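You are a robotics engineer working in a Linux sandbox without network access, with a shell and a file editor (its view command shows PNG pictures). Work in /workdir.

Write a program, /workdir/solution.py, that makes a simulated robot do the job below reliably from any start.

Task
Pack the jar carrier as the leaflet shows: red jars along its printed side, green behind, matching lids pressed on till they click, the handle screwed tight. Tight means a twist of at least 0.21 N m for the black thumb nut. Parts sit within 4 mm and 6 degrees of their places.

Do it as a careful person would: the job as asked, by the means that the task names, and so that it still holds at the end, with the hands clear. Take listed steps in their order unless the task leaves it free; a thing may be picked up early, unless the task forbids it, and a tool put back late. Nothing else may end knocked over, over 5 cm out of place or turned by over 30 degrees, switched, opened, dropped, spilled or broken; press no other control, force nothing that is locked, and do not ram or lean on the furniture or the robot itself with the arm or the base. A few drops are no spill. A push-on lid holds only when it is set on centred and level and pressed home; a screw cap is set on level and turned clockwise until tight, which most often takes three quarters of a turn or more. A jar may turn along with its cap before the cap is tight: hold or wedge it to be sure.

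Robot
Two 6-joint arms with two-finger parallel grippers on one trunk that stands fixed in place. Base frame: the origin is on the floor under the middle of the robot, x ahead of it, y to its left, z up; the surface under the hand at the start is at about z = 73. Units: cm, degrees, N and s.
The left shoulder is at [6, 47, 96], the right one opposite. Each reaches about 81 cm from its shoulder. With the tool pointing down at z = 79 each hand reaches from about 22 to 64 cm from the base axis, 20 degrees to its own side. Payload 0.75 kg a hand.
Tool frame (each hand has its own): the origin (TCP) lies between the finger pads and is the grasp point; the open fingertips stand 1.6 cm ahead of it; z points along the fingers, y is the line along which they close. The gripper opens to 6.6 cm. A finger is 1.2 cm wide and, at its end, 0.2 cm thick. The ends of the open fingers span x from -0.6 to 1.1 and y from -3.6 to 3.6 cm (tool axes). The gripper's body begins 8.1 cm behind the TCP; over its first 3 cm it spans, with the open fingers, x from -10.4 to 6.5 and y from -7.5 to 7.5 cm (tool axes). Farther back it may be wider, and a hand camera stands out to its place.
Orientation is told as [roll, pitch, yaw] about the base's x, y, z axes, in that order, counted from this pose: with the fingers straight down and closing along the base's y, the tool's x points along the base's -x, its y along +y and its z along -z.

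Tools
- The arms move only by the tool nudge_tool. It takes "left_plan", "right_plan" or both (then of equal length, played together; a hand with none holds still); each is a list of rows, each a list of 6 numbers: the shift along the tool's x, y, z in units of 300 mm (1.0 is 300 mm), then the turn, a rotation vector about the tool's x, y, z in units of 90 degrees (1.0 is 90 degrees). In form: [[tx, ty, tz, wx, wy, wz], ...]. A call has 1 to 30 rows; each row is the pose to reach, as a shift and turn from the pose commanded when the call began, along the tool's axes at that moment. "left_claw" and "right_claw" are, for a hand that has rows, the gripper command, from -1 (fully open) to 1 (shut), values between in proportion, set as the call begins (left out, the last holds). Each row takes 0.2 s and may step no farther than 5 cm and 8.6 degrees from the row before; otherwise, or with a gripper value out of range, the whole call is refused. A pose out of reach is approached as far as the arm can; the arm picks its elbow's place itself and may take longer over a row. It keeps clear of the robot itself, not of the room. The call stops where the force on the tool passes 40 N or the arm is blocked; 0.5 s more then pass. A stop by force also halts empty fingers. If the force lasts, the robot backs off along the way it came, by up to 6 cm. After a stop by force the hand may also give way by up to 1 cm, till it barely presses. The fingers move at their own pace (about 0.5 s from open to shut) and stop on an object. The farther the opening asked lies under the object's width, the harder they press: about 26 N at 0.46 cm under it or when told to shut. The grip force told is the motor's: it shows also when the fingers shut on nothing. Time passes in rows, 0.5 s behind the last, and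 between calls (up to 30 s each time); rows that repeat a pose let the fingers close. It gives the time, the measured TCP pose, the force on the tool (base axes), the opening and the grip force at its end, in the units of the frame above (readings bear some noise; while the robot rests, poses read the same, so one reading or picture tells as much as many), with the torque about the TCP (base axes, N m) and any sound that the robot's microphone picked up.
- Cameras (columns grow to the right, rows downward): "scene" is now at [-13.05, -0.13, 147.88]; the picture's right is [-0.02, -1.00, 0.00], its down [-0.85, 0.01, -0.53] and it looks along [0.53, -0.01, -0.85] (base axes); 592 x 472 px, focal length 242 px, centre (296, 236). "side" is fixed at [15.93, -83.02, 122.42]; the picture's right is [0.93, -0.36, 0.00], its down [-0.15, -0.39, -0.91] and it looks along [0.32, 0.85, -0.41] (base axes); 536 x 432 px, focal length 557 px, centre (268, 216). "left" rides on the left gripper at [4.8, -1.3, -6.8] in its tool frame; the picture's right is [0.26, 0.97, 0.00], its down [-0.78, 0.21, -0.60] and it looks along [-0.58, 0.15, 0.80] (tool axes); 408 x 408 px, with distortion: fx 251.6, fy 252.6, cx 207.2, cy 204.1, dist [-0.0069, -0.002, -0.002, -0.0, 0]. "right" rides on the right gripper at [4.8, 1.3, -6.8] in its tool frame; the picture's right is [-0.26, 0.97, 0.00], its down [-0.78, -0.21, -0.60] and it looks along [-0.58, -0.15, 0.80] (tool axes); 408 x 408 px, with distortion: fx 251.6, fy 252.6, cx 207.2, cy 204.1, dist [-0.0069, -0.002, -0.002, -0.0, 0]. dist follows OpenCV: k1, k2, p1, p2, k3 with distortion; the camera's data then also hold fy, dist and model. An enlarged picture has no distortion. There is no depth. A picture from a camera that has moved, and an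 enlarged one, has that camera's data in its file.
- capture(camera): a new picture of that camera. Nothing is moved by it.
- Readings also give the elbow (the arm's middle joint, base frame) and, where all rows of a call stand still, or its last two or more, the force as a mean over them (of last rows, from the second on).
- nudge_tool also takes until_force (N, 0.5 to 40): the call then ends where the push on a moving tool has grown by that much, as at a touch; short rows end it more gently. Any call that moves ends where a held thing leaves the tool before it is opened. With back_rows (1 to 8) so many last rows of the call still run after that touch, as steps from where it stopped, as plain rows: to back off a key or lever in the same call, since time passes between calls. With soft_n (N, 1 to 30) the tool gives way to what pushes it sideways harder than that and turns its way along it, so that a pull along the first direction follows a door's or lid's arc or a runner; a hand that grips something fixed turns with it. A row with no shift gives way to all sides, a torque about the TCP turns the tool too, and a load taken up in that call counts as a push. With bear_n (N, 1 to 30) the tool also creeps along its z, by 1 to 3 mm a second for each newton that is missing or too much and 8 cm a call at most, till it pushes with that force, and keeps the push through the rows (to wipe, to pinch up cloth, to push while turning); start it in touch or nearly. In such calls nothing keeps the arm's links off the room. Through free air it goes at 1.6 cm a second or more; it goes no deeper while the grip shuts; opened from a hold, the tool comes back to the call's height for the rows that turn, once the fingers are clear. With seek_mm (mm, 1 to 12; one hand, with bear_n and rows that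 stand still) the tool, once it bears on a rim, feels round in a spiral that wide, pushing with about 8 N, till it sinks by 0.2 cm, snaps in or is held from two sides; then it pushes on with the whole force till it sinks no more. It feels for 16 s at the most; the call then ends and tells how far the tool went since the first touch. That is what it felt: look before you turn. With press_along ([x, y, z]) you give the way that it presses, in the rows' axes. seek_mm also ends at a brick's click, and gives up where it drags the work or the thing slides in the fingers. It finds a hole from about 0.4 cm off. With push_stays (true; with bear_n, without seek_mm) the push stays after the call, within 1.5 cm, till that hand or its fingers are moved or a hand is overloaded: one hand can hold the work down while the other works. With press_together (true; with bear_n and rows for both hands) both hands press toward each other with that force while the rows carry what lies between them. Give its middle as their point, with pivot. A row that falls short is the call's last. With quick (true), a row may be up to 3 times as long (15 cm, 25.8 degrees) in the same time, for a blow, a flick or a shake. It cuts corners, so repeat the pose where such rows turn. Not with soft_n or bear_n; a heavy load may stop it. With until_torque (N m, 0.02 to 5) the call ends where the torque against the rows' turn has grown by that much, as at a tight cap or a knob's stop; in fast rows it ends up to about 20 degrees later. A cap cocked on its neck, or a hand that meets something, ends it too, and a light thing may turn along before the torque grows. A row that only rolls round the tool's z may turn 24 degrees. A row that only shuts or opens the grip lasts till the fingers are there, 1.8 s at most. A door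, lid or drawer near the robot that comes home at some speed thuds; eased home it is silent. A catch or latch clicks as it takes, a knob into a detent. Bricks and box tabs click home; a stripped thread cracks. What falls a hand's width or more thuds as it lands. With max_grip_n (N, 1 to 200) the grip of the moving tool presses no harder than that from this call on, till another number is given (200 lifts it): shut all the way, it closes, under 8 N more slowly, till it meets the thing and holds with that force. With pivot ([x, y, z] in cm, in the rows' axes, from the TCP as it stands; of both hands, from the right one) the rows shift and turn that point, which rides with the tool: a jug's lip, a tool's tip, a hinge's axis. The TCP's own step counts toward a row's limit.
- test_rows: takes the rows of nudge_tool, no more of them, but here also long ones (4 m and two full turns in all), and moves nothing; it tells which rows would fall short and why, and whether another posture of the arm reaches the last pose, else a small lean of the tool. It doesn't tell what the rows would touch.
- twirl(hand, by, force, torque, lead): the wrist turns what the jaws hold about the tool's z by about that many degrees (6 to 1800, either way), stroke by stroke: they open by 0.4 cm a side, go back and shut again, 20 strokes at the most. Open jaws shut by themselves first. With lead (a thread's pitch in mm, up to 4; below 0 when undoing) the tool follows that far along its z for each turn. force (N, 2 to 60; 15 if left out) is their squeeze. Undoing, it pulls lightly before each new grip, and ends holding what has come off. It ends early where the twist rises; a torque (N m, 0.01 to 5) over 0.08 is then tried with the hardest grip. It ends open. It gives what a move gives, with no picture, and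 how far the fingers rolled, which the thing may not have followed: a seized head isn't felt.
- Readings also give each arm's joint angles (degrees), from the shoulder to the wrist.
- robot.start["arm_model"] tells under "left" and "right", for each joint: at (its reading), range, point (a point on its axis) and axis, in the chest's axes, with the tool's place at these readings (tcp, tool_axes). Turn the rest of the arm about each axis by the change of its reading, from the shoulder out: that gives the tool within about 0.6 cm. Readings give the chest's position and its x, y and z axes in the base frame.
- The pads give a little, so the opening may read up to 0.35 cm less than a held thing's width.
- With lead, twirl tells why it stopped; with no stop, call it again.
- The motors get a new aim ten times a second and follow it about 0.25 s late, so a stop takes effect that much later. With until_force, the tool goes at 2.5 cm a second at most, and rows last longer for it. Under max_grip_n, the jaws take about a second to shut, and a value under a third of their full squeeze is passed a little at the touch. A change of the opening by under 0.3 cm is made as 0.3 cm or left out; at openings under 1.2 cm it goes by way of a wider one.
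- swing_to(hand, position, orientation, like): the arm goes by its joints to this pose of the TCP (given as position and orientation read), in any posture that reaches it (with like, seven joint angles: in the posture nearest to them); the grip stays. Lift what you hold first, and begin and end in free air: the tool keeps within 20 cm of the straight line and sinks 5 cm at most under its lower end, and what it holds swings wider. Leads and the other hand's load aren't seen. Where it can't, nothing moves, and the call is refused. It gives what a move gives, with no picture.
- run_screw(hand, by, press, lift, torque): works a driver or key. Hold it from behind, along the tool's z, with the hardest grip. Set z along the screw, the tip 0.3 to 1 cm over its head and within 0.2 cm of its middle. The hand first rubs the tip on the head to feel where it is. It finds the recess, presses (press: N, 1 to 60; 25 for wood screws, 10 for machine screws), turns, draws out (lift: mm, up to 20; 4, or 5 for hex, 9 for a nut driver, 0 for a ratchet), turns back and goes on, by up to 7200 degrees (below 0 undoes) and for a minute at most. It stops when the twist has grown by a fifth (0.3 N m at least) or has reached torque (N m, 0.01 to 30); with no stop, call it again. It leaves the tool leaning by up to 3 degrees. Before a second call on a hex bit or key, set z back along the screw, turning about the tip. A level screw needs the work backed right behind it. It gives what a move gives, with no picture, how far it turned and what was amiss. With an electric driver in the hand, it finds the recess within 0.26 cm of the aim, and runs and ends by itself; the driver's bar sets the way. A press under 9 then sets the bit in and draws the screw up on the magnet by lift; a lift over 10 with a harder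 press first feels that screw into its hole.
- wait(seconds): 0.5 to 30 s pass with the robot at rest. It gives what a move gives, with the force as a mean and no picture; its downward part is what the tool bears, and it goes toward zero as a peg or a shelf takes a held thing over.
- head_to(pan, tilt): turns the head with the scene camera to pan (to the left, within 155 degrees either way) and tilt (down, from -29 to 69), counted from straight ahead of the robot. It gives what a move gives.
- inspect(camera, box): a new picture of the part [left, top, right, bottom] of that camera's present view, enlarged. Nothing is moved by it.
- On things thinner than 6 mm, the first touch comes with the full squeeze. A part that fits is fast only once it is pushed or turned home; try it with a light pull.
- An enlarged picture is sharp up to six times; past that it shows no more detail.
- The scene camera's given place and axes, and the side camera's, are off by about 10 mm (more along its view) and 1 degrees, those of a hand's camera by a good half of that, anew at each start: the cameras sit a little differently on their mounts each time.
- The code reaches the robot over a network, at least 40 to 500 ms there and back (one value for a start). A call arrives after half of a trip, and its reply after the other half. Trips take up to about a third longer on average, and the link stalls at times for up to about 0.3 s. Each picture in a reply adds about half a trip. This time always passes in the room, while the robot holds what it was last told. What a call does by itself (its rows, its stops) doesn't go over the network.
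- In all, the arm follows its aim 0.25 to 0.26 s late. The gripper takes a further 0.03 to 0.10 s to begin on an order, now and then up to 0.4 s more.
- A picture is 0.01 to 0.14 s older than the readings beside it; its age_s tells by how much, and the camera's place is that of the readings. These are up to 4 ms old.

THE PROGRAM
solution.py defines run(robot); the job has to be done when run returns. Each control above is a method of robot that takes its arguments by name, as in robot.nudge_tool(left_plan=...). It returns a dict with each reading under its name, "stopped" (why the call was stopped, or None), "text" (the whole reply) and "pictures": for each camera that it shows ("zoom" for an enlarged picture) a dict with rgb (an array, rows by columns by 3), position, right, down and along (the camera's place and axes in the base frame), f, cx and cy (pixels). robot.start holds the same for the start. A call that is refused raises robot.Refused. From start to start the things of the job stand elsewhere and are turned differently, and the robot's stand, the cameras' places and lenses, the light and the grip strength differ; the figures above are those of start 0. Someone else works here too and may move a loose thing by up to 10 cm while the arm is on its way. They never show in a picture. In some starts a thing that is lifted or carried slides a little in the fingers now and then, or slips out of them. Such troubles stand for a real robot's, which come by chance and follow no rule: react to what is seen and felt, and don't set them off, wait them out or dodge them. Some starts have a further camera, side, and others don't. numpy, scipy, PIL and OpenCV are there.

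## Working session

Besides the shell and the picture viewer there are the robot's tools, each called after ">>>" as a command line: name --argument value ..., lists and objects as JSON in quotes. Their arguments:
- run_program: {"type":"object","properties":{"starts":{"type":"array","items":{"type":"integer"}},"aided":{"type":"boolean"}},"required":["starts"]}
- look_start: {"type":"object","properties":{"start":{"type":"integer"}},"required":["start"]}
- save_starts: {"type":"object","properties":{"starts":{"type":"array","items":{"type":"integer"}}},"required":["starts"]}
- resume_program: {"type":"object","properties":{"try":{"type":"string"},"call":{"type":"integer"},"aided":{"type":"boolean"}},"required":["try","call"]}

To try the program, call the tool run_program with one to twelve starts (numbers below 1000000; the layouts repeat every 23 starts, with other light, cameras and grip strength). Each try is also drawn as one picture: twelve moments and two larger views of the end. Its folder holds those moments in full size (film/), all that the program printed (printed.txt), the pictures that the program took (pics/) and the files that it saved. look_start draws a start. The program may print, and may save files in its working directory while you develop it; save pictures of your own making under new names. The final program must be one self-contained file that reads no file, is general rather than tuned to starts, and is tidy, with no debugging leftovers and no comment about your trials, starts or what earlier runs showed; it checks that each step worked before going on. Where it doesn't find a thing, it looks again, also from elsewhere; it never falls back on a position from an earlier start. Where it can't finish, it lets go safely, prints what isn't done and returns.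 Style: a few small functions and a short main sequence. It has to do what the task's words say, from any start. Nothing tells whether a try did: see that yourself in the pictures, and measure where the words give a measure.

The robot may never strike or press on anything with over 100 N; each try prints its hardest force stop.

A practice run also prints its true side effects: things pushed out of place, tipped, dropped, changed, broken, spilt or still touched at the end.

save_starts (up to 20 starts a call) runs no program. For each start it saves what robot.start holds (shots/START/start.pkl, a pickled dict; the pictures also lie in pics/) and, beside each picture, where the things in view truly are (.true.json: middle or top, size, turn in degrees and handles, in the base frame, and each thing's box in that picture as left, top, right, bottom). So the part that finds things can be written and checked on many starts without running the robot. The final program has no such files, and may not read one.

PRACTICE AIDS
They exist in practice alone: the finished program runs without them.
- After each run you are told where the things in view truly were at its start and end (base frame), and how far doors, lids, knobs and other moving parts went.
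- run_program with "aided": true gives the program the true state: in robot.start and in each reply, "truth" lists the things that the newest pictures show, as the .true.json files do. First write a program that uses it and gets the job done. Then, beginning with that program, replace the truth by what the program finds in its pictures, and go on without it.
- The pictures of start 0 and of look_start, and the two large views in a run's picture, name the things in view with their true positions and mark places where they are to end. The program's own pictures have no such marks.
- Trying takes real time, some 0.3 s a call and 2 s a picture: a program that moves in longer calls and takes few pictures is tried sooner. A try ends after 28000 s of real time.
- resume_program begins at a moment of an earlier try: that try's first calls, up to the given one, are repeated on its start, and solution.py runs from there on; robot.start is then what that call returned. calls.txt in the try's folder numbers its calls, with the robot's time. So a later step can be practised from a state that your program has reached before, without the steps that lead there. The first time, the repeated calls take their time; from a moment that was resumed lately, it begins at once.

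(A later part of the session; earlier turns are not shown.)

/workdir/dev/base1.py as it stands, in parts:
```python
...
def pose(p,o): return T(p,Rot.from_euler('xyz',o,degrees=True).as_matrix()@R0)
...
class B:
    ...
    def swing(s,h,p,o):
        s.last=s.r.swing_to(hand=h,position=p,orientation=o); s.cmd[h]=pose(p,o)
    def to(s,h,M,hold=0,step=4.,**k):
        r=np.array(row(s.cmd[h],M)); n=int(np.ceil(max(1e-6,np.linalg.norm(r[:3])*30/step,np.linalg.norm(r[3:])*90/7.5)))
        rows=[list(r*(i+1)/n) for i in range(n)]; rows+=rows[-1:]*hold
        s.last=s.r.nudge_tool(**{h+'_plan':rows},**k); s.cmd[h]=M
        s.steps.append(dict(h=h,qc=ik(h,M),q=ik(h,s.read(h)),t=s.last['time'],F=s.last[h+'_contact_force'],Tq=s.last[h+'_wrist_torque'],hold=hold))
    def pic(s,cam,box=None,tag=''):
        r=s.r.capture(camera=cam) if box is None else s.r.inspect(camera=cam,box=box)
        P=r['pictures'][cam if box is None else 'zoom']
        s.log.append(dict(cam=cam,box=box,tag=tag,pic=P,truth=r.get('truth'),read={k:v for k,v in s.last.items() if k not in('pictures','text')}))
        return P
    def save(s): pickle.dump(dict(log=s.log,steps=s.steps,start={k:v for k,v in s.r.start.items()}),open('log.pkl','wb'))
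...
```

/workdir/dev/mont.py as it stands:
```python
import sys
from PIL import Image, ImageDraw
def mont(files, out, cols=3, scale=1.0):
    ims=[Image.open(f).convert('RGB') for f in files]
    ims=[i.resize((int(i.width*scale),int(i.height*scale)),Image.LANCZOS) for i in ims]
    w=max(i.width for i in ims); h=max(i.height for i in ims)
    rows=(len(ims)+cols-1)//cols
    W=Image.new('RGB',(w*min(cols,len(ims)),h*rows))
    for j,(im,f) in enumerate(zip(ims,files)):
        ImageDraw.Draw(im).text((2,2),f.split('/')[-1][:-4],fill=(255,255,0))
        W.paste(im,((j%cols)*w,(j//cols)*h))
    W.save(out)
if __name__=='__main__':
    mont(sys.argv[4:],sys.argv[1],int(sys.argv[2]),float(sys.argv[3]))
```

View /tmp/a.png

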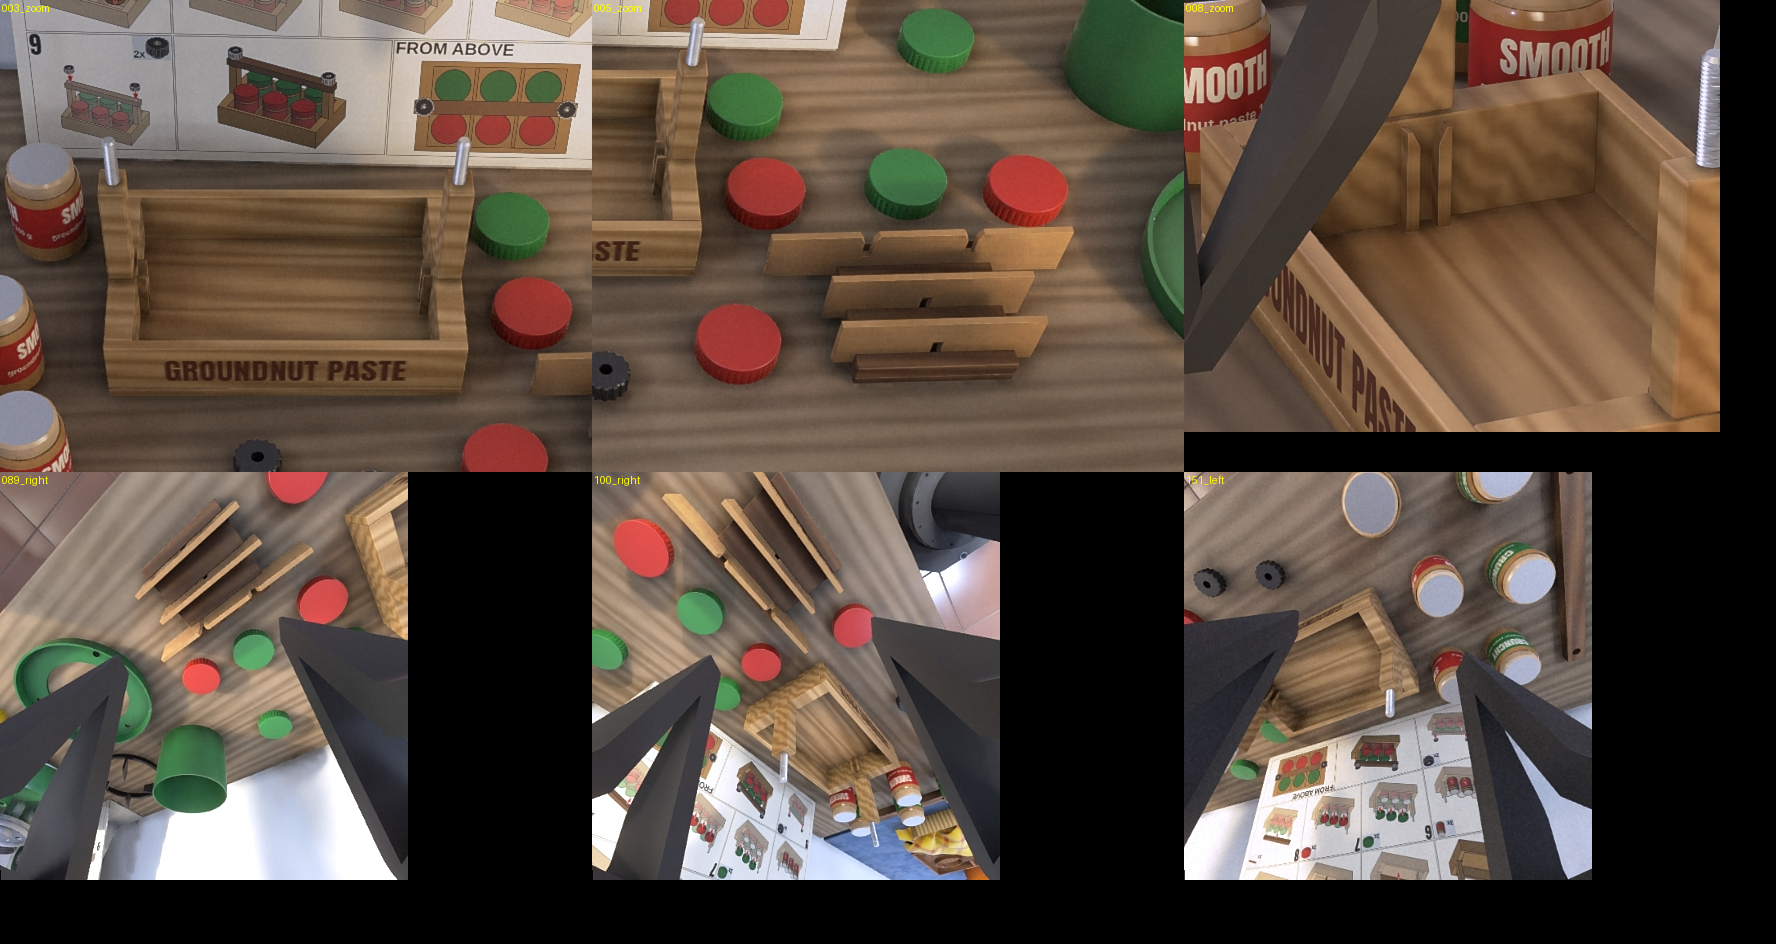

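```bash
cd /workdir; python3 - <<'E'
import pickle,numpy as np
s=pickle.load(open('shots/0/start.pkl','rb'))
print([k for k in s]); m=s['arm_model']['right']; print(m['range'],m['at'])
for k,v in s['pictures'].items(): print(k,{a:(b if a!='rgb' else b.shape) for a,b in v.items()})
for n in range(20):
    s=pickle.load(open(f'shots/{n}/start.pkl','rb')); p=s['pictures']
    print(n,np.round(p['scene']['position']),round(p['scene']['f']),p['scene']['rgb'].shape[:2],s.get('head pan, tilt'),round(p['left']['f']),p['left']['rgb'].shape[:2],'side' in p,np.round(s['left_position']),np.round(s['right_position']))
E
cat dev/layouts.py | head -30
```

```text
['stopped', 'text', 'time', 'left_position', 'left_orientation', 'left_contact_force', 'left_wrist_torque', 'left_gripper_width', 'left_grasp_force', 'left_joint angles', 'left_elbow', 'right_position', 'right_orientation', 'right_contact_force', 'right_wrist_torque', 'right_gripper_width', 'right_grasp_force', 'right_joint angles', 'right_elbow', 'chest position', 'chest axes', 'head pan, tilt', 'pictures', 'arm_model']
[[-175.0, 175.0], [-104.0, 70.0], [0.0, 0.0], [2.0, 178.0], [-175.0, 175.0], [-105.0, 126.0], [-175.0, 175.0]] [41.98, 13.55, 0.0, 87.04, 0.03, 80.65, 41.71]
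scene {'position': array([-1.3050e+01, -1.3000e-01,  1.4788e+02]), 'right': array([-0.0161, -0.9999,  0.    ]), 'down': array([-0.8502,  0.0137, -0.5263]), 'along': array([ 0.5263, -0.0085, -0.8503]), 'f': 242.0, 'cx': 296.0, 'cy': 236.0, 'age_s': 0.05, 'rgb': (472, 592, 3)}
right {'position': array([ 32.52, -17.61, 105.15]), 'right': array([ 0.2514,  0.9677, -0.0175]), 'down': array([ 0.7852, -0.1934,  0.5882]), 'along': array([ 0.5658, -0.1617, -0.8085]), 'f': 251.6, 'cx': 207.2, 'cy': 204.1, 'fy': 252.6, 'dist': array([-0.0069, -0.002 , -0.002 , -0.    ,  0.    ]), 'model': 'radial', 'age_s': 0.053, 'rgb': (408, 408, 3)}
left {'position': array([ 26.73,  14.96, 109.86]), 'right': array([-0.2551,  0.9667,  0.0163]), 'down': array([0.7838, 0.1969, 0.589 ]), 'along': array([ 0.5662,  0.1631, -0.8079]), 'f': 251.6, 'cx': 207.2, 'cy': 204.1, 'fy': 252.6, 'dist': array([-0.0069, -0.002 , -0.002 , -0.    ,  0.    ]), 'model': 'radial', 'age_s': 0.043, 'rgb': (408, 408, 3)}
side {'position': array([ 15.93, -83.02, 122.42]), 'right': array([ 0.9342, -0.3569,  0.    ]), 'down': array([-0.1479, -0.3871, -0.9101]), 'along': array([ 0.3248,  0.8502, -0.4144]), 'f': 556.8, 'cx': 268.0, 'cy': 216.0, 'age_s': 0.114, 'rgb': (432, 536, 3)}
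0 [-13.  -0. 148.] 242 (472, 592) [-0.9, 58.2] 252 (408, 408) True [ 31.  16. 103.] [ 37. -19.  98.]
1 [-12.   1. 150.] 277 (472, 592) [5.2, 44.9] 252 (408, 408) True [ 31.  17. 105.] [ 33. -13. 106.]
2 [-11.   0. 150.] 236 (472, 592) [1.2, 41.5] 252 (408, 408) True [ 34.  11. 103.] [ 31. -17. 108.]
3 [-12.  -3. 149.] 228 (472, 592) [-17.5, 47.6] 252 (408, 408) True [34.  9. 99.] [ 34. -25. 103.]
4 [-11.  -1. 150.] 275 (472, 592) [-3.1, 43.7] 252 (408, 408) True [ 28.   7. 107.] [ 33. -14. 102.]
5 [-11.  -0. 150.] 240 (472, 592) [-1.6, 41.3] 252 (408, 408) True [ 35.  22. 100.] [ 27. -11. 107.]
6 [-11.  -0. 151.] 287 (472, 592) [-0.3, 40.9] 252 (408, 408) True [ 27.  10. 107.] [ 32. -14. 104.]
7 [-12.  -1. 150.] 293 (472, 592) [-8.2, 45.7] 252 (408, 408) True [ 34.   8. 102.] [ 31. -16. 107.]
8 [-13.  -3. 149.] 224 (472, 592) [-19.9, 50.8] 252 (408, 408) True [ 35.   7. 100.] [ 37. -19. 101.]
9 [-11.   2. 150.] 240 (472, 592) [9.6, 42.9] 252 (408, 408) True [ 31.  18. 105.] [ 27.  -9. 107.]
10 [-12.   1. 149.] 276 (472, 592) [3.7, 49.0] 252 (408, 408) True [33. 12. 99.] [ 31. -16. 108.]
11 [-13.   1. 148.] 226 (472, 592) [5.8, 59.6] 252 (408, 408) True [ 36.  22. 103.] [ 28.  -7. 103.]
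12 [ -9.  -1. 150.] 229 (472, 592) [-3.2, 37.3] 252 (408, 408) True [ 33.  12. 101.] [ 38. -18. 100.]
13 [-12.   1. 149.] 284 (472, 592) [8.8, 53.2] 252 (408, 408) True [ 31.  17. 106.] [ 35. -68. 102.]
14 [-13.   1. 148.] 286 (472, 592) [7.5, 56.2] 252 (408, 408) True [ 34.  11. 103.] [ 38. -18.  98.]
15 [-12.   1. 150.] 285 (472, 592) [8.6, 46.4] 252 (408, 408) True [ 32.  15. 102.] [ 35. -69. 104.]
16 [-11.   1. 150.] 247 (472, 592) [4.5, 41.9] 252 (408, 408) True [ 28.   7. 108.] [ 39. -22. 103.]
17 [-12.   1. 149.] 247 (472, 592) [6.3, 48.6] 252 (408, 408) True [ 33.  12. 103.] [ 26. -12. 108.]
18 [-13.  -1. 148.] 238 (472, 592) [-8.6, 53.8] 252 (408, 408) True [ 33.  14. 106.] [ 36. -21. 105.]
19 [-12.   0. 149.] 244 (472, 592) [0.3, 48.1] 252 (408, 408) True [39. 14. 98.] [ 35. -23. 107.]
import pickle, json, glob, numpy as np
from PIL import Image, ImageDraw
W=Image.new('RGB',(5*380,4*230),'white')
for i in range(20):
    d={}
    for f in glob.glob(f'shots/{i}/pics/*.true.json'):
        for t in json.load(open(f))['things']:
            d[(t['name'],tuple(t['centre']))]=t
    s=pickle.load(open(f'shots/{i}/start.pkl','rb'))
    c=[t for t in d.values() if t['name']=='jar carrier'][0]
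    ld=[t for t in d.values() if t['name']=='long divider'][0]
    h=[t for t in d.values() if t['name']=='carrier handle'][0]
    sc=s['pictures']['scene']
    print(i,len(d),c['centre'],c['yaw'],c['size'],'| LD',ld['centre'],ld['yaw'],'| H',h['centre'],h['yaw'],list(s['pictures']).__len__(), s['head pan, tilt'], sc['position'], sc['f'], s['pictures']['left']['f'],s['left_position'],s['right_position'])
    D=ImageDraw.Draw(W); ox=(i%5)*380+190; oy=(i//5)*230+230+100
    P=lambda x,y:(ox-y*4,oy-x*4)
    for t in d.values():
        x,y,_=t['centre']; a=np.radians(t['yaw']); L,w,_=t['size']
        col={'sm':'darkred','cr':'darkgreen','re':'red','gr':'green'}.get(t['name'][:2],'black')
        if L<6: D.ellipse([*P(x+L/2,y+L/2),*P(x-L/2,y-L/2)],outline=col,fill=col if 'lid' in t['name'] else None)
        else:
            u=np.array([np.cos(a),np.sin(a)]);v=np.array([-u[1],u[0]])
            D.polygon([P(*(np.array([x,y])+u*L/2*p+v*w/2*q)) for p,q in[(1,1),(1,-1),(-1,-1),(-1,1)]],outline=col)
    D.text((ox-180,oy-320),str(i),fill='blue')
W.save('/tmp/a.png')
```

```bash
cd /workdir; cat > /tmp/r.py <<'E'
def run(robot):
    b=B(robot); b.last=robot.head_to(pan=0,tilt=48)
    b.swing('left',[30,38,100],[0,-40,-62]); b.swing('right',[30,-38,100],[0,-40,62])
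    P=b.pic('scene')
    def boxof(x0,x1,y0,y1):
        Q=np.array([[x,y,z] for x in(x0,x1) for y in(y0,y1) for z in(73,82)])-P['position']
        d=Q@P['along']; u=P['f']*(Q@P['right'])/d+P['cx']; v=P['f']*(Q@P['down'])/d+P['cy']
        return [int(u.min()),int(v.min()),int(u.max())+1,int(v.max())+1]
    b.pic('scene',boxof(30,76,-4,44),'half'); b.pic('scene',boxof(30,76,-44,4),'half'); b.pic('scene',boxof(30,76,-44,44),'all')
    for h,s in(('left',1),('right',-1)):
        b.pic(h,tag='park')
        for p,o in(([46,s*24,96],[0,-25,-s*20]),([42,s*12,97],[0,-12,-s*75])):
            b.to(h,pose(p,o)); b.pic(h,tag='cal')
        b.to(h,pose([30,s*38,100],[0,-40,-s*62]))
    b.save()
E
cat dev/base1.py /tmp/r.py > solution.py
```

```text
(no output)
```

>>> run_program --starts '[0,1,2,3,4,5,6,7,8,9]' --aided true

```text
start 0: the program ran to its end; ended at 20 s after 19 calls; force stops 0; side effects: none; picture: runs/007_start0/film.png
truly, at the start (base frame, cm): jar carrier middle [54.0, -1.0, 80.5], turned -90.0 degrees; long divider middle [46.9, -26.4, 75.4], turned -88.0 degrees; short divider middle [39.9, -26.6, 75.4], turned -88.0 degrees; short divider middle [43.4, -26.5, 75.4], turned -88.0 degrees; smooth paste jar middle [39.7, 14.7, 76.4], turned 81.0 degrees; smooth paste jar middle [49.1, 17.3, 76.4], turned -91.0 degrees; smooth paste jar middle [61.2, 15.3, 76.4], turned -95.0 degrees; crunchy paste jar middle [41.9, 25.0, 76.4], turned -94.0 degrees; crunchy paste jar middle [51.5, 25.4, 76.4], turned -117.0 degrees; crunchy paste jar middle [61.7, 23.0, 76.4], turned 5.0 degrees; carrier handle middle [55.6, 31.7, 73.8], turned -1.0 degrees; red jar lid middle [53.4, -17.6, 73.7], turned -77.0 degrees; red jar lid middle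 [40.8, -14.7, 73.7], turned -100.0 degrees; red jar lid middle [53.7, -35.2, 73.7], turned -87.0 degrees; green jar lid middle [61.6, -17.0, 73.7], turned -95.0 degrees; green jar lid middle [54.3, -27.2, 73.7], turned -90.0 degrees
truly, at the end (base frame, cm): jar carrier middle [54.0, -1.0, 80.5], turned -90.0 degrees; long divider middle [46.9, -26.4, 75.4], turned -88.0 degrees; short divider middle [39.9, -26.6, 75.4], turned -88.0 degrees; short divider middle [43.4, -26.5, 75.4], turned -88.0 degrees; smooth paste jar middle [39.7, 14.7, 76.4], turned 81.0 degrees; smooth paste jar middle [49.1, 17.3, 76.4], turned -91.0 degrees; smooth paste jar middle [61.2, 15.3, 76.4], turned -95.0 degrees; crunchy paste jar middle [41.9, 25.0, 76.4], turned -94.0 degrees; crunchy paste jar middle [51.5, 25.4, 76.4], turned -117.0 degrees; crunchy paste jar middle [61.7, 23.0, 76.4], turned 5.0 degrees; carrier handle middle [55.6, 31.7, 73.8], turned -1.0 degrees; red jar lid middle [53.4, -17.6, 73.7], turned -77.0 degrees; red jar lid middle [40.8, -14.7, 73.7], turned -100.0 degrees; red jar lid middle [53.7, -35.2, 73.7], turned -87.0 degrees; green jar lid middle [61.6, -17.0, 73.7], turned -95.0 degrees; green jar lid middle [54.3, -27.2, 73.7], turned -90.0 degrees

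start 1: the program ran to its end; ended at 24 s after 19 calls; force stops 0; side effects: none; picture: runs/007_start1/film.png
truly, at the start (base frame, cm): jar carrier middle [57.3, 3.9, 80.5], turned -91.0 degrees; long divider middle [42.0, -23.2, 75.4], turned -86.0 degrees; short divider middle [35.0, -23.7, 75.4], turned -86.0 degrees; short divider middle [38.5, -23.4, 75.4], turned -86.0 degrees; smooth paste jar middle [41.4, 16.2, 76.4], turned -115.0 degrees; smooth paste jar middle [52.3, 20.3, 76.4], turned -95.0 degrees; smooth paste jar middle [63.6, 20.7, 76.4], turned -98.0 degrees; crunchy paste jar middle [41.7, 27.9, 76.4], turned -123.0 degrees; crunchy paste jar middle [51.0, 28.9, 76.4], turned -82.0 degrees; crunchy paste jar middle [69.2, 30.1, 76.4], turned -73.0 degrees; carrier handle middle [51.0, 34.9, 73.8], turned 2.0 degrees; red jar lid middle [52.2, -13.1, 73.7], turned -83.0 degrees; red jar lid middle [49.5, -20.3, 73.7], turned -87.0 degrees; red jar lid middle [53.8, -27.6, 73.7], turned -89.0 degrees; green jar lid middle [63.0, -13.2, 73.7], turned 24.0 degrees; green jar lid middle [65.8, -22.4, 73.7], turned -100.0 degrees
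truly, at the end (base frame, cm): jar carrier middle [57.3, 3.9, 80.5], turned -91.0 degrees; long divider middle [42.0, -23.2, 75.4], turned -86.0 degrees; short divider middle [35.0, -23.7, 75.4], turned -86.0 degrees; short divider middle [38.5, -23.4, 75.4], turned -86.0 degrees; smooth paste jar middle [41.4, 16.2, 76.4], turned -115.0 degrees; smooth paste jar middle [52.3, 20.3, 76.4], turned -95.0 degrees; smooth paste jar middle [63.6, 20.7, 76.4], turned -98.0 degrees; crunchy paste jar middle [41.7, 27.9, 76.4], turned -123.0 degrees; crunchy paste jar middle [51.0, 28.9, 76.4], turned -82.0 degrees; crunchy paste jar middle [69.2, 30.1, 76.4], turned -73.0 degrees; carrier handle middle [51.0, 34.9, 73.8], turned 2.0 degrees; red jar lid middle [52.2, -13.1, 73.7], turned -83.0 degrees; red jar lid middle [49.5, -20.3, 73.7], turned -87.0 degrees; red jar lid middle [53.8, -27.6, 73.7], turned -89.0 degrees; green jar lid middle [63.0, -13.2, 73.7], turned 24.0 degrees; green jar lid middle [65.8, -22.4, 73.7], turned -100.0 degrees

start 2: the program ran to its end; ended at 22 s after 19 calls; force stops 0; side effects: none; picture: runs/007_start2/film.png
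truly, at the start (base frame, cm): jar carrier middle [55.3, -0.1, 80.5], turned -96.0 degrees; long divider middle [43.5, -28.8, 75.4], turned -92.0 degrees; short divider middle [36.5, -28.6, 75.4], turned -92.0 degrees; short divider middle [40.0, -28.7, 75.4], turned -92.0 degrees; smooth paste jar middle [36.3, 8.9, 76.4], turned -93.0 degrees; smooth paste jar middle [47.5, 17.3, 76.4], turned -96.0 degrees; smooth paste jar middle [63.5, 17.0, 76.4], turned -101.0 degrees; crunchy paste jar middle [37.5, 19.5, 76.4], turned -106.0 degrees; crunchy paste jar middle [52.8, 25.8, 76.4], turned -104.0 degrees; crunchy paste jar middle [60.6, 25.5, 76.4], turned -80.0 degrees; carrier handle middle [53.0, 31.5, 73.8], turned 0.0 degrees; red jar lid middle [48.8, -18.2, 73.7], turned -92.0 degrees; red jar lid middle [53.0, -26.2, 73.7], turned -98.0 degrees; red jar lid middle [53.8, -34.6, 73.7], turned -65.0 degrees; green jar lid middle [60.8, -17.9, 73.7], turned -132.0 degrees; green jar lid middle [63.0, -27.1, 73.7], turned -96.0 degrees
truly, at the end (base frame, cm): jar carrier middle [55.3, -0.1, 80.5], turned -96.0 degrees; long divider middle [43.5, -28.8, 75.4], turned -92.0 degrees; short divider middle [36.5, -28.6, 75.4], turned -92.0 degrees; short divider middle [40.0, -28.7, 75.4], turned -92.0 degrees; smooth paste jar middle [36.3, 8.9, 76.4], turned -93.0 degrees; smooth paste jar middle [47.5, 17.3, 76.4], turned -96.0 degrees; smooth paste jar middle [63.5, 17.0, 76.4], turned -101.0 degrees; crunchy paste jar middle [37.5, 19.5, 76.4], turned -106.0 degrees; crunchy paste jar middle [52.8, 25.8, 76.4], turned -104.0 degrees; crunchy paste jar middle [60.6, 25.5, 76.4], turned -80.0 degrees; carrier handle middle [53.0, 31.5, 73.8], turned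 0.0 degrees; red jar lid middle [48.8, -18.2, 73.7], turned -92.0 degrees; red jar lid middle [53.0, -26.2, 73.7], turned -98.0 degrees; red jar lid middle [53.8, -34.6, 73.7], turned -65.0 degrees; green jar lid middle [60.8, -17.9, 73.7], turned -132.0 degrees; green jar lid middle [63.0, -27.1, 73.7], turned -96.0 degrees

start 3: the program ran to its end; ended at 20 s after 19 calls; force stops 0; side effects: none; picture: runs/007_start3/film.png
truly, at the start (base frame, cm): jar carrier middle [56.4, -6.3, 80.5], turned -93.0 degrees; long divider middle [43.7, -33.0, 75.4], turned -85.0 degrees; short divider middle [36.8, -33.6, 75.4], turned -85.0 degrees; short divider middle [40.3, -33.3, 75.4], turned -85.0 degrees; smooth paste jar middle [40.4, 11.9, 76.4], turned -96.0 degrees; smooth paste jar middle [41.1, 2.2, 76.4], turned 90.0 degrees; smooth paste jar middle [50.0, 10.5, 76.4], turned -105.0 degrees; crunchy paste jar middle [45.9, 19.4, 76.4], turned -95.0 degrees; crunchy paste jar middle [59.2, 11.0, 76.4], turned -58.0 degrees; crunchy paste jar middle [70.5, 19.0, 76.4], turned -98.0 degrees; carrier handle middle [48.0, 25.2, 73.8], turned 0.0 degrees; red jar lid middle [55.1, -22.9, 73.7], turned -76.0 degrees; red jar lid middle [50.7, -31.6, 73.7], turned -93.0 degrees; red jar lid middle [53.5, -39.1, 73.7], turned -88.0 degrees; green jar lid middle [62.5, -23.3, 73.7], turned -90.0 degrees; green jar lid middle [58.1, -31.2, 73.7], turned -97.0 degrees
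truly, at the end (base frame, cm): jar carrier middle [56.4, -6.3, 80.5], turned -93.0 degrees; long divider middle [43.7, -33.0, 75.4], turned -85.0 degrees; short divider middle [36.8, -33.6, 75.4], turned -85.0 degrees; short divider middle [40.3, -33.3, 75.4], turned -85.0 degrees; smooth paste jar middle [40.4, 11.9, 76.4], turned -96.0 degrees; smooth paste jar middle [41.1, 2.2, 76.4], turned 90.0 degrees; smooth paste jar middle [50.0, 10.5, 76.4], turned -105.0 degrees; crunchy paste jar middle [45.9, 19.4, 76.4], turned -95.0 degrees; crunchy paste jar middle [59.2, 11.0, 76.4], turned -58.0 degrees; crunchy paste jar middle [70.5, 19.0, 76.4], turned -98.0 degrees; carrier handle middle [48.0, 25.2, 73.8], turned 0.0 degrees; red jar lid middle [55.1, -22.9, 73.7], turned -76.0 degrees; red jar lid middle [50.7, -31.6, 73.7], turned -93.0 degrees; red jar lid middle [53.5, -39.1, 73.7], turned -88.0 degrees; green jar lid middle [62.5, -23.3, 73.7], turned -90.0 degrees; green jar lid middle [58.1, -31.2, 73.7], turned -97.0 degrees

start 4: the program ran to its end; ended at 26 s after 19 calls; force stops 0; side effects: none; picture: runs/007_start4/film.png
truly, at the start (base frame, cm): jar carrier middle [49.9, -0.6, 80.5], turned -84.0 degrees; long divider middle [44.1, -27.9, 75.4], turned -72.0 degrees; short divider middle [37.4, -30.1, 75.4], turned -72.0 degrees; short divider middle [40.7, -29.0, 75.4], turned -72.0 degrees; smooth paste jar middle [36.1, 10.0, 76.4], turned -98.0 degrees; smooth paste jar middle [63.5, 4.5, 76.4], turned -114.0 degrees; smooth paste jar middle [60.7, 17.0, 76.4], turned 175.0 degrees; crunchy paste jar middle [44.8, 20.0, 76.4], turned -86.0 degrees; crunchy paste jar middle [53.0, 23.1, 76.4], turned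 61.0 degrees; crunchy paste jar middle [67.4, 25.9, 76.4], turned -80.0 degrees; carrier handle middle [50.6, 31.7, 73.8], turned 0.0 degrees; red jar lid middle [53.6, -18.2, 73.7], turned -64.0 degrees; red jar lid middle [55.6, -27.7, 73.7], turned -86.0 degrees; red jar lid middle [53.4, -35.9, 73.7], turned -94.0 degrees; green jar lid middle [64.2, -13.9, 73.7], turned -94.0 degrees; green jar lid middle [63.7, -27.5, 73.7], turned 110.0 degrees
truly, at the end (base frame, cm): jar carrier middle [49.9, -0.6, 80.5], turned -84.0 degrees; long divider middle [44.1, -27.9, 75.4], turned -72.0 degrees; short divider middle [37.4, -30.1, 75.4], turned -72.0 degrees; short divider middle [40.7, -29.0, 75.4], turned -72.0 degrees; smooth paste jar middle [36.1, 10.0, 76.4], turned -98.0 degrees; smooth paste jar middle [63.5, 4.5, 76.4], turned -114.0 degrees; smooth paste jar middle [60.7, 17.0, 76.4], turned 175.0 degrees; crunchy paste jar middle [44.8, 20.0, 76.4], turned -86.0 degrees; crunchy paste jar middle [53.0, 23.1, 76.4], turned 61.0 degrees; crunchy paste jar middle [67.4, 25.9, 76.4], turned -80.0 degrees; carrier handle middle [50.6, 31.7, 73.8], turned 0.0 degrees; red jar lid middle [53.6, -18.2, 73.7], turned -64.0 degrees; red jar lid middle [55.6, -27.7, 73.7], turned -86.0 degrees; red jar lid middle [53.4, -35.9, 73.7], turned -94.0 degrees; green jar lid middle [64.2, -13.9, 73.7], turned -94.0 degrees; green jar lid middle [63.7, -27.5, 73.7], turned 110.0 degrees

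start 5: the program ran to its end; ended at 22 s after 19 calls; force stops 0; side effects: none; picture: runs/007_start5/film.png
truly, at the start (base frame, cm): jar carrier middle [59.0, 9.0, 80.5], turned -90.0 degrees; long divider middle [48.2, -18.2, 75.4], turned -88.0 degrees; short divider middle [41.2, -18.5, 75.4], turned -88.0 degrees; short divider middle [44.7, -18.4, 75.4], turned -88.0 degrees; smooth paste jar middle [45.3, 25.4, 76.4], turned 27.0 degrees; smooth paste jar middle [54.7, 26.5, 76.4], turned -105.0 degrees; smooth paste jar middle [65.2, 26.9, 76.4], turned -89.0 degrees; crunchy paste jar middle [47.0, 33.8, 76.4], turned -104.0 degrees; crunchy paste jar middle [55.1, 35.6, 76.4], turned 96.0 degrees; crunchy paste jar middle [74.8, 31.3, 76.4], turned 113.0 degrees; carrier handle middle [58.0, 41.5, 73.8], turned 0.0 degrees; red jar lid middle [56.7, -7.3, 73.7], turned -87.0 degrees; red jar lid middle [55.1, -16.1, 73.7], turned 148.0 degrees; red jar lid middle [58.5, -26.1, 73.7], turned -104.0 degrees; green jar lid middle [66.2, -10.3, 73.7], turned -112.0 degrees; green jar lid middle [65.6, -18.3, 73.7], turned -1.0 degrees
truly, at the end (base frame, cm): jar carrier middle [59.0, 9.0, 80.5], turned -90.0 degrees; long divider middle [48.2, -18.2, 75.4], turned -88.0 degrees; short divider middle [41.2, -18.5, 75.4], turned -88.0 degrees; short divider middle [44.7, -18.4, 75.4], turned -88.0 degrees; smooth paste jar middle [45.3, 25.4, 76.4], turned 27.0 degrees; smooth paste jar middle [54.7, 26.5, 76.4], turned -105.0 degrees; smooth paste jar middle [65.2, 26.9, 76.4], turned -89.0 degrees; crunchy paste jar middle [47.0, 33.8, 76.4], turned -104.0 degrees; crunchy paste jar middle [55.1, 35.6, 76.4], turned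 96.0 degrees; crunchy paste jar middle [74.8, 31.3, 76.4], turned 113.0 degrees; carrier handle middle [58.0, 41.5, 73.8], turned 0.0 degrees; red jar lid middle [56.7, -7.3, 73.7], turned -87.0 degrees; red jar lid middle [55.1, -16.1, 73.7], turned 148.0 degrees; red jar lid middle [58.5, -26.1, 73.7], turned -104.0 degrees; green jar lid middle [66.2, -10.3, 73.7], turned -112.0 degrees; green jar lid middle [65.6, -18.3, 73.7], turned -1.0 degrees

start 6: the program ran to its end; ended at 20 s after 19 calls; force stops 0; side effects: none; picture: runs/007_start6/film.png
truly, at the start (base frame, cm): jar carrier middle [53.5, -1.7, 80.5], turned -97.0 degrees; long divider middle [47.1, -30.3, 75.4], turned -78.0 degrees; short divider middle [40.3, -31.7, 75.4], turned -78.0 degrees; short divider middle [43.7, -31.0, 75.4], turned -78.0 degrees; smooth paste jar middle [38.5, 10.8, 76.4], turned -59.0 degrees; smooth paste jar middle [49.1, 17.4, 76.4], turned -87.0 degrees; smooth paste jar middle [60.5, 15.3, 76.4], turned -71.0 degrees; crunchy paste jar middle [38.5, 21.7, 76.4], turned -99.0 degrees; crunchy paste jar middle [49.0, 24.6, 76.4], turned -83.0 degrees; crunchy paste jar middle [59.8, 25.6, 76.4], turned -98.0 degrees; carrier handle middle [53.0, 31.5, 73.8], turned 0.0 degrees; red jar lid middle [54.6, -19.5, 73.7], turned -96.0 degrees; red jar lid middle [54.0, -26.6, 73.7], turned -90.0 degrees; red jar lid middle [54.9, -35.4, 73.7], turned -90.0 degrees; green jar lid middle [62.5, -18.3, 73.7], turned -90.0 degrees; green jar lid middle [71.5, -27.7, 73.7], turned -86.0 degrees
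truly, at the end (base frame, cm): jar carrier middle [53.5, -1.7, 80.5], turned -97.0 degrees; long divider middle [47.1, -30.3, 75.4], turned -78.0 degrees; short divider middle [40.3, -31.7, 75.4], turned -78.0 degrees; short divider middle [43.7, -31.0, 75.4], turned -78.0 degrees; smooth paste jar middle [38.5, 10.8, 76.4], turned -59.0 degrees; smooth paste jar middle [49.1, 17.4, 76.4], turned -87.0 degrees; smooth paste jar middle [60.5, 15.3, 76.4], turned -71.0 degrees; crunchy paste jar middle [38.5, 21.7, 76.4], turned -99.0 degrees; crunchy paste jar middle [49.0, 24.6, 76.4], turned -83.0 degrees; crunchy paste jar middle [59.8, 25.6, 76.4], turned -98.0 degrees; carrier handle middle [53.0, 31.5, 73.8], turned 0.0 degrees; red jar lid middle [54.6, -19.5, 73.7], turned -96.0 degrees; red jar lid middle [54.0, -26.6, 73.7], turned -90.0 degrees; red jar lid middle [54.9, -35.4, 73.7], turned -90.0 degrees; green jar lid middle [62.5, -18.3, 73.7], turned -90.0 degrees; green jar lid middle [71.5, -27.7, 73.7], turned -86.0 degrees

start 7: the program ran to its end; ended at 23 s after 19 calls; force stops 0; side effects: none; picture: runs/007_start7/film.png
truly, at the start (base frame, cm): jar carrier middle [57.1, -2.3, 80.5], turned -88.0 degrees; long divider middle [45.4, -25.5, 75.4], turned -64.0 degrees; short divider middle [39.1, -28.7, 75.4], turned -64.0 degrees; short divider middle [42.2, -27.1, 75.4], turned -64.0 degrees; smooth paste jar middle [41.1, 16.0, 76.4], turned 0.0 degrees; smooth paste jar middle [51.7, 15.1, 76.4], turned -59.0 degrees; smooth paste jar middle [60.2, 14.6, 76.4], turned 16.0 degrees; crunchy paste jar middle [37.0, 23.1, 76.4], turned -78.0 degrees; crunchy paste jar middle [47.9, 25.6, 76.4], turned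 -75.0 degrees; crunchy paste jar middle [57.5, 25.3, 76.4], turned -118.0 degrees; carrier handle middle [53.0, 31.5, 73.8], turned 0.0 degrees; red jar lid middle [54.0, -18.3, 73.7], turned -90.0 degrees; red jar lid middle [54.0, -26.6, 73.7], turned -90.0 degrees; red jar lid middle [54.2, -36.6, 73.7], turned -88.0 degrees; green jar lid middle [62.5, -18.3, 73.7], turned -90.0 degrees; green jar lid middle [69.7, -28.7, 73.7], turned -98.0 degrees
truly, at the end (base frame, cm): jar carrier middle [57.1, -2.3, 80.5], turned -88.0 degrees; long divider middle [45.4, -25.5, 75.4], turned -64.0 degrees; short divider middle [39.1, -28.7, 75.4], turned -64.0 degrees; short divider middle [42.2, -27.1, 75.4], turned -64.0 degrees; smooth paste jar middle [41.1, 16.0, 76.4], turned 0.0 degrees; smooth paste jar middle [51.7, 15.1, 76.4], turned -59.0 degrees; smooth paste jar middle [60.2, 14.6, 76.4], turned 16.0 degrees; crunchy paste jar middle [37.0, 23.1, 76.4], turned -78.0 degrees; crunchy paste jar middle [47.9, 25.6, 76.4], turned -75.0 degrees; crunchy paste jar middle [57.5, 25.3, 76.4], turned -118.0 degrees; carrier handle middle [53.0, 31.5, 73.8], turned 0.0 degrees; red jar lid middle [54.0, -18.3, 73.7], turned -90.0 degrees; red jar lid middle [54.0, -26.6, 73.7], turned -90.0 degrees; red jar lid middle [54.2, -36.6, 73.7], turned -88.0 degrees; green jar lid middle [62.5, -18.3, 73.7], turned -90.0 degrees; green jar lid middle [69.7, -28.7, 73.7], turned -98.0 degrees

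start 8: the program ran to its end; ended at 19 s after 19 calls; force stops 0; side effects: none; picture: runs/007_start8/film.png
truly, at the start (base frame, cm): jar carrier middle [52.9, -5.2, 80.5], turned -92.0 degrees; long divider middle [46.9, -35.2, 75.4], turned -98.0 degrees; short divider middle [40.0, -34.3, 75.4], turned -98.0 degrees; short divider middle [43.4, -34.8, 75.4], turned -98.0 degrees; smooth paste jar middle [42.1, 12.6, 76.4], turned -85.0 degrees; smooth paste jar middle [53.5, 12.5, 76.4], turned -10.0 degrees; smooth paste jar middle [61.5, 11.1, 76.4], turned -101.0 degrees; crunchy paste jar middle [39.0, 20.6, 76.4], turned -79.0 degrees; crunchy paste jar middle [52.9, 20.2, 76.4], turned -83.0 degrees; crunchy paste jar middle [72.2, 15.9, 76.4], turned -59.0 degrees; carrier handle middle [58.4, 26.4, 73.8], turned 2.0 degrees; red jar lid middle [52.3, -21.5, 73.7], turned -86.0 degrees; red jar lid middle [54.7, -30.3, 73.7], turned -84.0 degrees; red jar lid middle [55.4, -40.3, 73.7], turned -105.0 degrees; green jar lid middle [62.3, -21.7, 73.7], turned -91.0 degrees; green jar lid middle [63.6, -31.7, 73.7], turned -82.0 degrees
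truly, at the end (base frame, cm): jar carrier middle [52.9, -5.2, 80.5], turned -92.0 degrees; long divider middle [46.9, -35.2, 75.4], turned -98.0 degrees; short divider middle [40.0, -34.3, 75.4], turned -98.0 degrees; short divider middle [43.4, -34.8, 75.4], turned -98.0 degrees; smooth paste jar middle [42.1, 12.6, 76.4], turned -85.0 degrees; smooth paste jar middle [53.5, 12.5, 76.4], turned -10.0 degrees; smooth paste jar middle [61.5, 11.1, 76.4], turned -101.0 degrees; crunchy paste jar middle [39.0, 20.6, 76.4], turned -79.0 degrees; crunchy paste jar middle [52.9, 20.2, 76.4], turned -83.0 degrees; crunchy paste jar middle [72.2, 15.9, 76.4], turned -59.0 degrees; carrier handle middle [58.4, 26.4, 73.8], turned 2.0 degrees; red jar lid middle [52.3, -21.5, 73.7], turned -86.0 degrees; red jar lid middle [54.7, -30.3, 73.7], turned -84.0 degrees; red jar lid middle [55.4, -40.3, 73.7], turned -105.0 degrees; green jar lid middle [62.3, -21.7, 73.7], turned -91.0 degrees; green jar lid middle [63.6, -31.7, 73.7], turned -82.0 degrees

start 9: the program ran to its end; ended at 22 s after 19 calls; force stops 0; side effects: none; picture: runs/007_start9/film.png
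truly, at the start (base frame, cm): jar carrier middle [52.0, 5.2, 80.5], turned -90.0 degrees; long divider middle [42.6, -22.9, 75.4], turned -98.0 degrees; short divider middle [35.6, -21.9, 75.4], turned -98.0 degrees; short divider middle [39.1, -22.4, 75.4], turned -98.0 degrees; smooth paste jar middle [38.3, 22.0, 76.4], turned -118.0 degrees; smooth paste jar middle [53.6, 21.5, 76.4], turned -80.0 degrees; smooth paste jar middle [60.8, 20.8, 76.4], turned -92.0 degrees; crunchy paste jar middle [43.9, 30.7, 76.4], turned -104.0 degrees; crunchy paste jar middle [52.8, 30.9, 76.4], turned -97.0 degrees; crunchy paste jar middle [63.1, 29.1, 76.4], turned -94.0 degrees; carrier handle middle [53.0, 36.5, 73.8], turned 0.0 degrees; red jar lid middle [50.5, -12.6, 73.7], turned -76.0 degrees; red jar lid middle [55.6, -21.1, 73.7], turned -90.0 degrees; red jar lid middle [51.6, -31.6, 73.7], turned -69.0 degrees; green jar lid middle [61.7, -12.7, 73.7], turned -110.0 degrees; green jar lid middle [62.5, -21.4, 73.7], turned -91.0 degrees
truly, at the end (base frame, cm): jar carrier middle [52.0, 5.2, 80.5], turned -90.0 degrees; long divider middle [42.6, -22.9, 75.4], turned -98.0 degrees; short divider middle [35.6, -21.9, 75.4], turned -98.0 degrees; short divider middle [39.1, -22.4, 75.4], turned -98.0 degrees; smooth paste jar middle [38.3, 22.0, 76.4], turned -118.0 degrees; smooth paste jar middle [53.6, 21.5, 76.4], turned -80.0 degrees; smooth paste jar middle [60.8, 20.8, 76.4], turned -92.0 degrees; crunchy paste jar middle [43.9, 30.7, 76.4], turned -104.0 degrees; crunchy paste jar middle [52.8, 30.9, 76.4], turned -97.0 degrees; crunchy paste jar middle [63.1, 29.1, 76.4], turned -94.0 degrees; carrier handle middle [53.0, 36.5, 73.8], turned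 0.0 degrees; red jar lid middle [50.5, -12.6, 73.7], turned -76.0 degrees; red jar lid middle [55.6, -21.1, 73.7], turned -90.0 degrees; red jar lid middle [51.6, -31.6, 73.7], turned -69.0 degrees; green jar lid middle [61.7, -12.7, 73.7], turned -110.0 degrees; green jar lid middle [62.5, -21.4, 73.7], turned -91.0 degrees
```

```bash
cd /workdir; ls runs/007_start0/pics | grep png | tr '\n' ' '; python3 dev/mont.py /tmp/a.png 3 1.0 $(for i in 0 1 2 3 4 5 6 7 8; do ls runs/007_start$i/pics/*zoom.png | tail -1; done)
```

```text
000_left.png 000_right.png 000_scene.png 000_side.png 005_scene.png 006_zoom.png 007_zoom.png 008_zoom.png 009_left.png 011_left.png 013_left.png 016_right.png 018_right.png 020_right.png 
```

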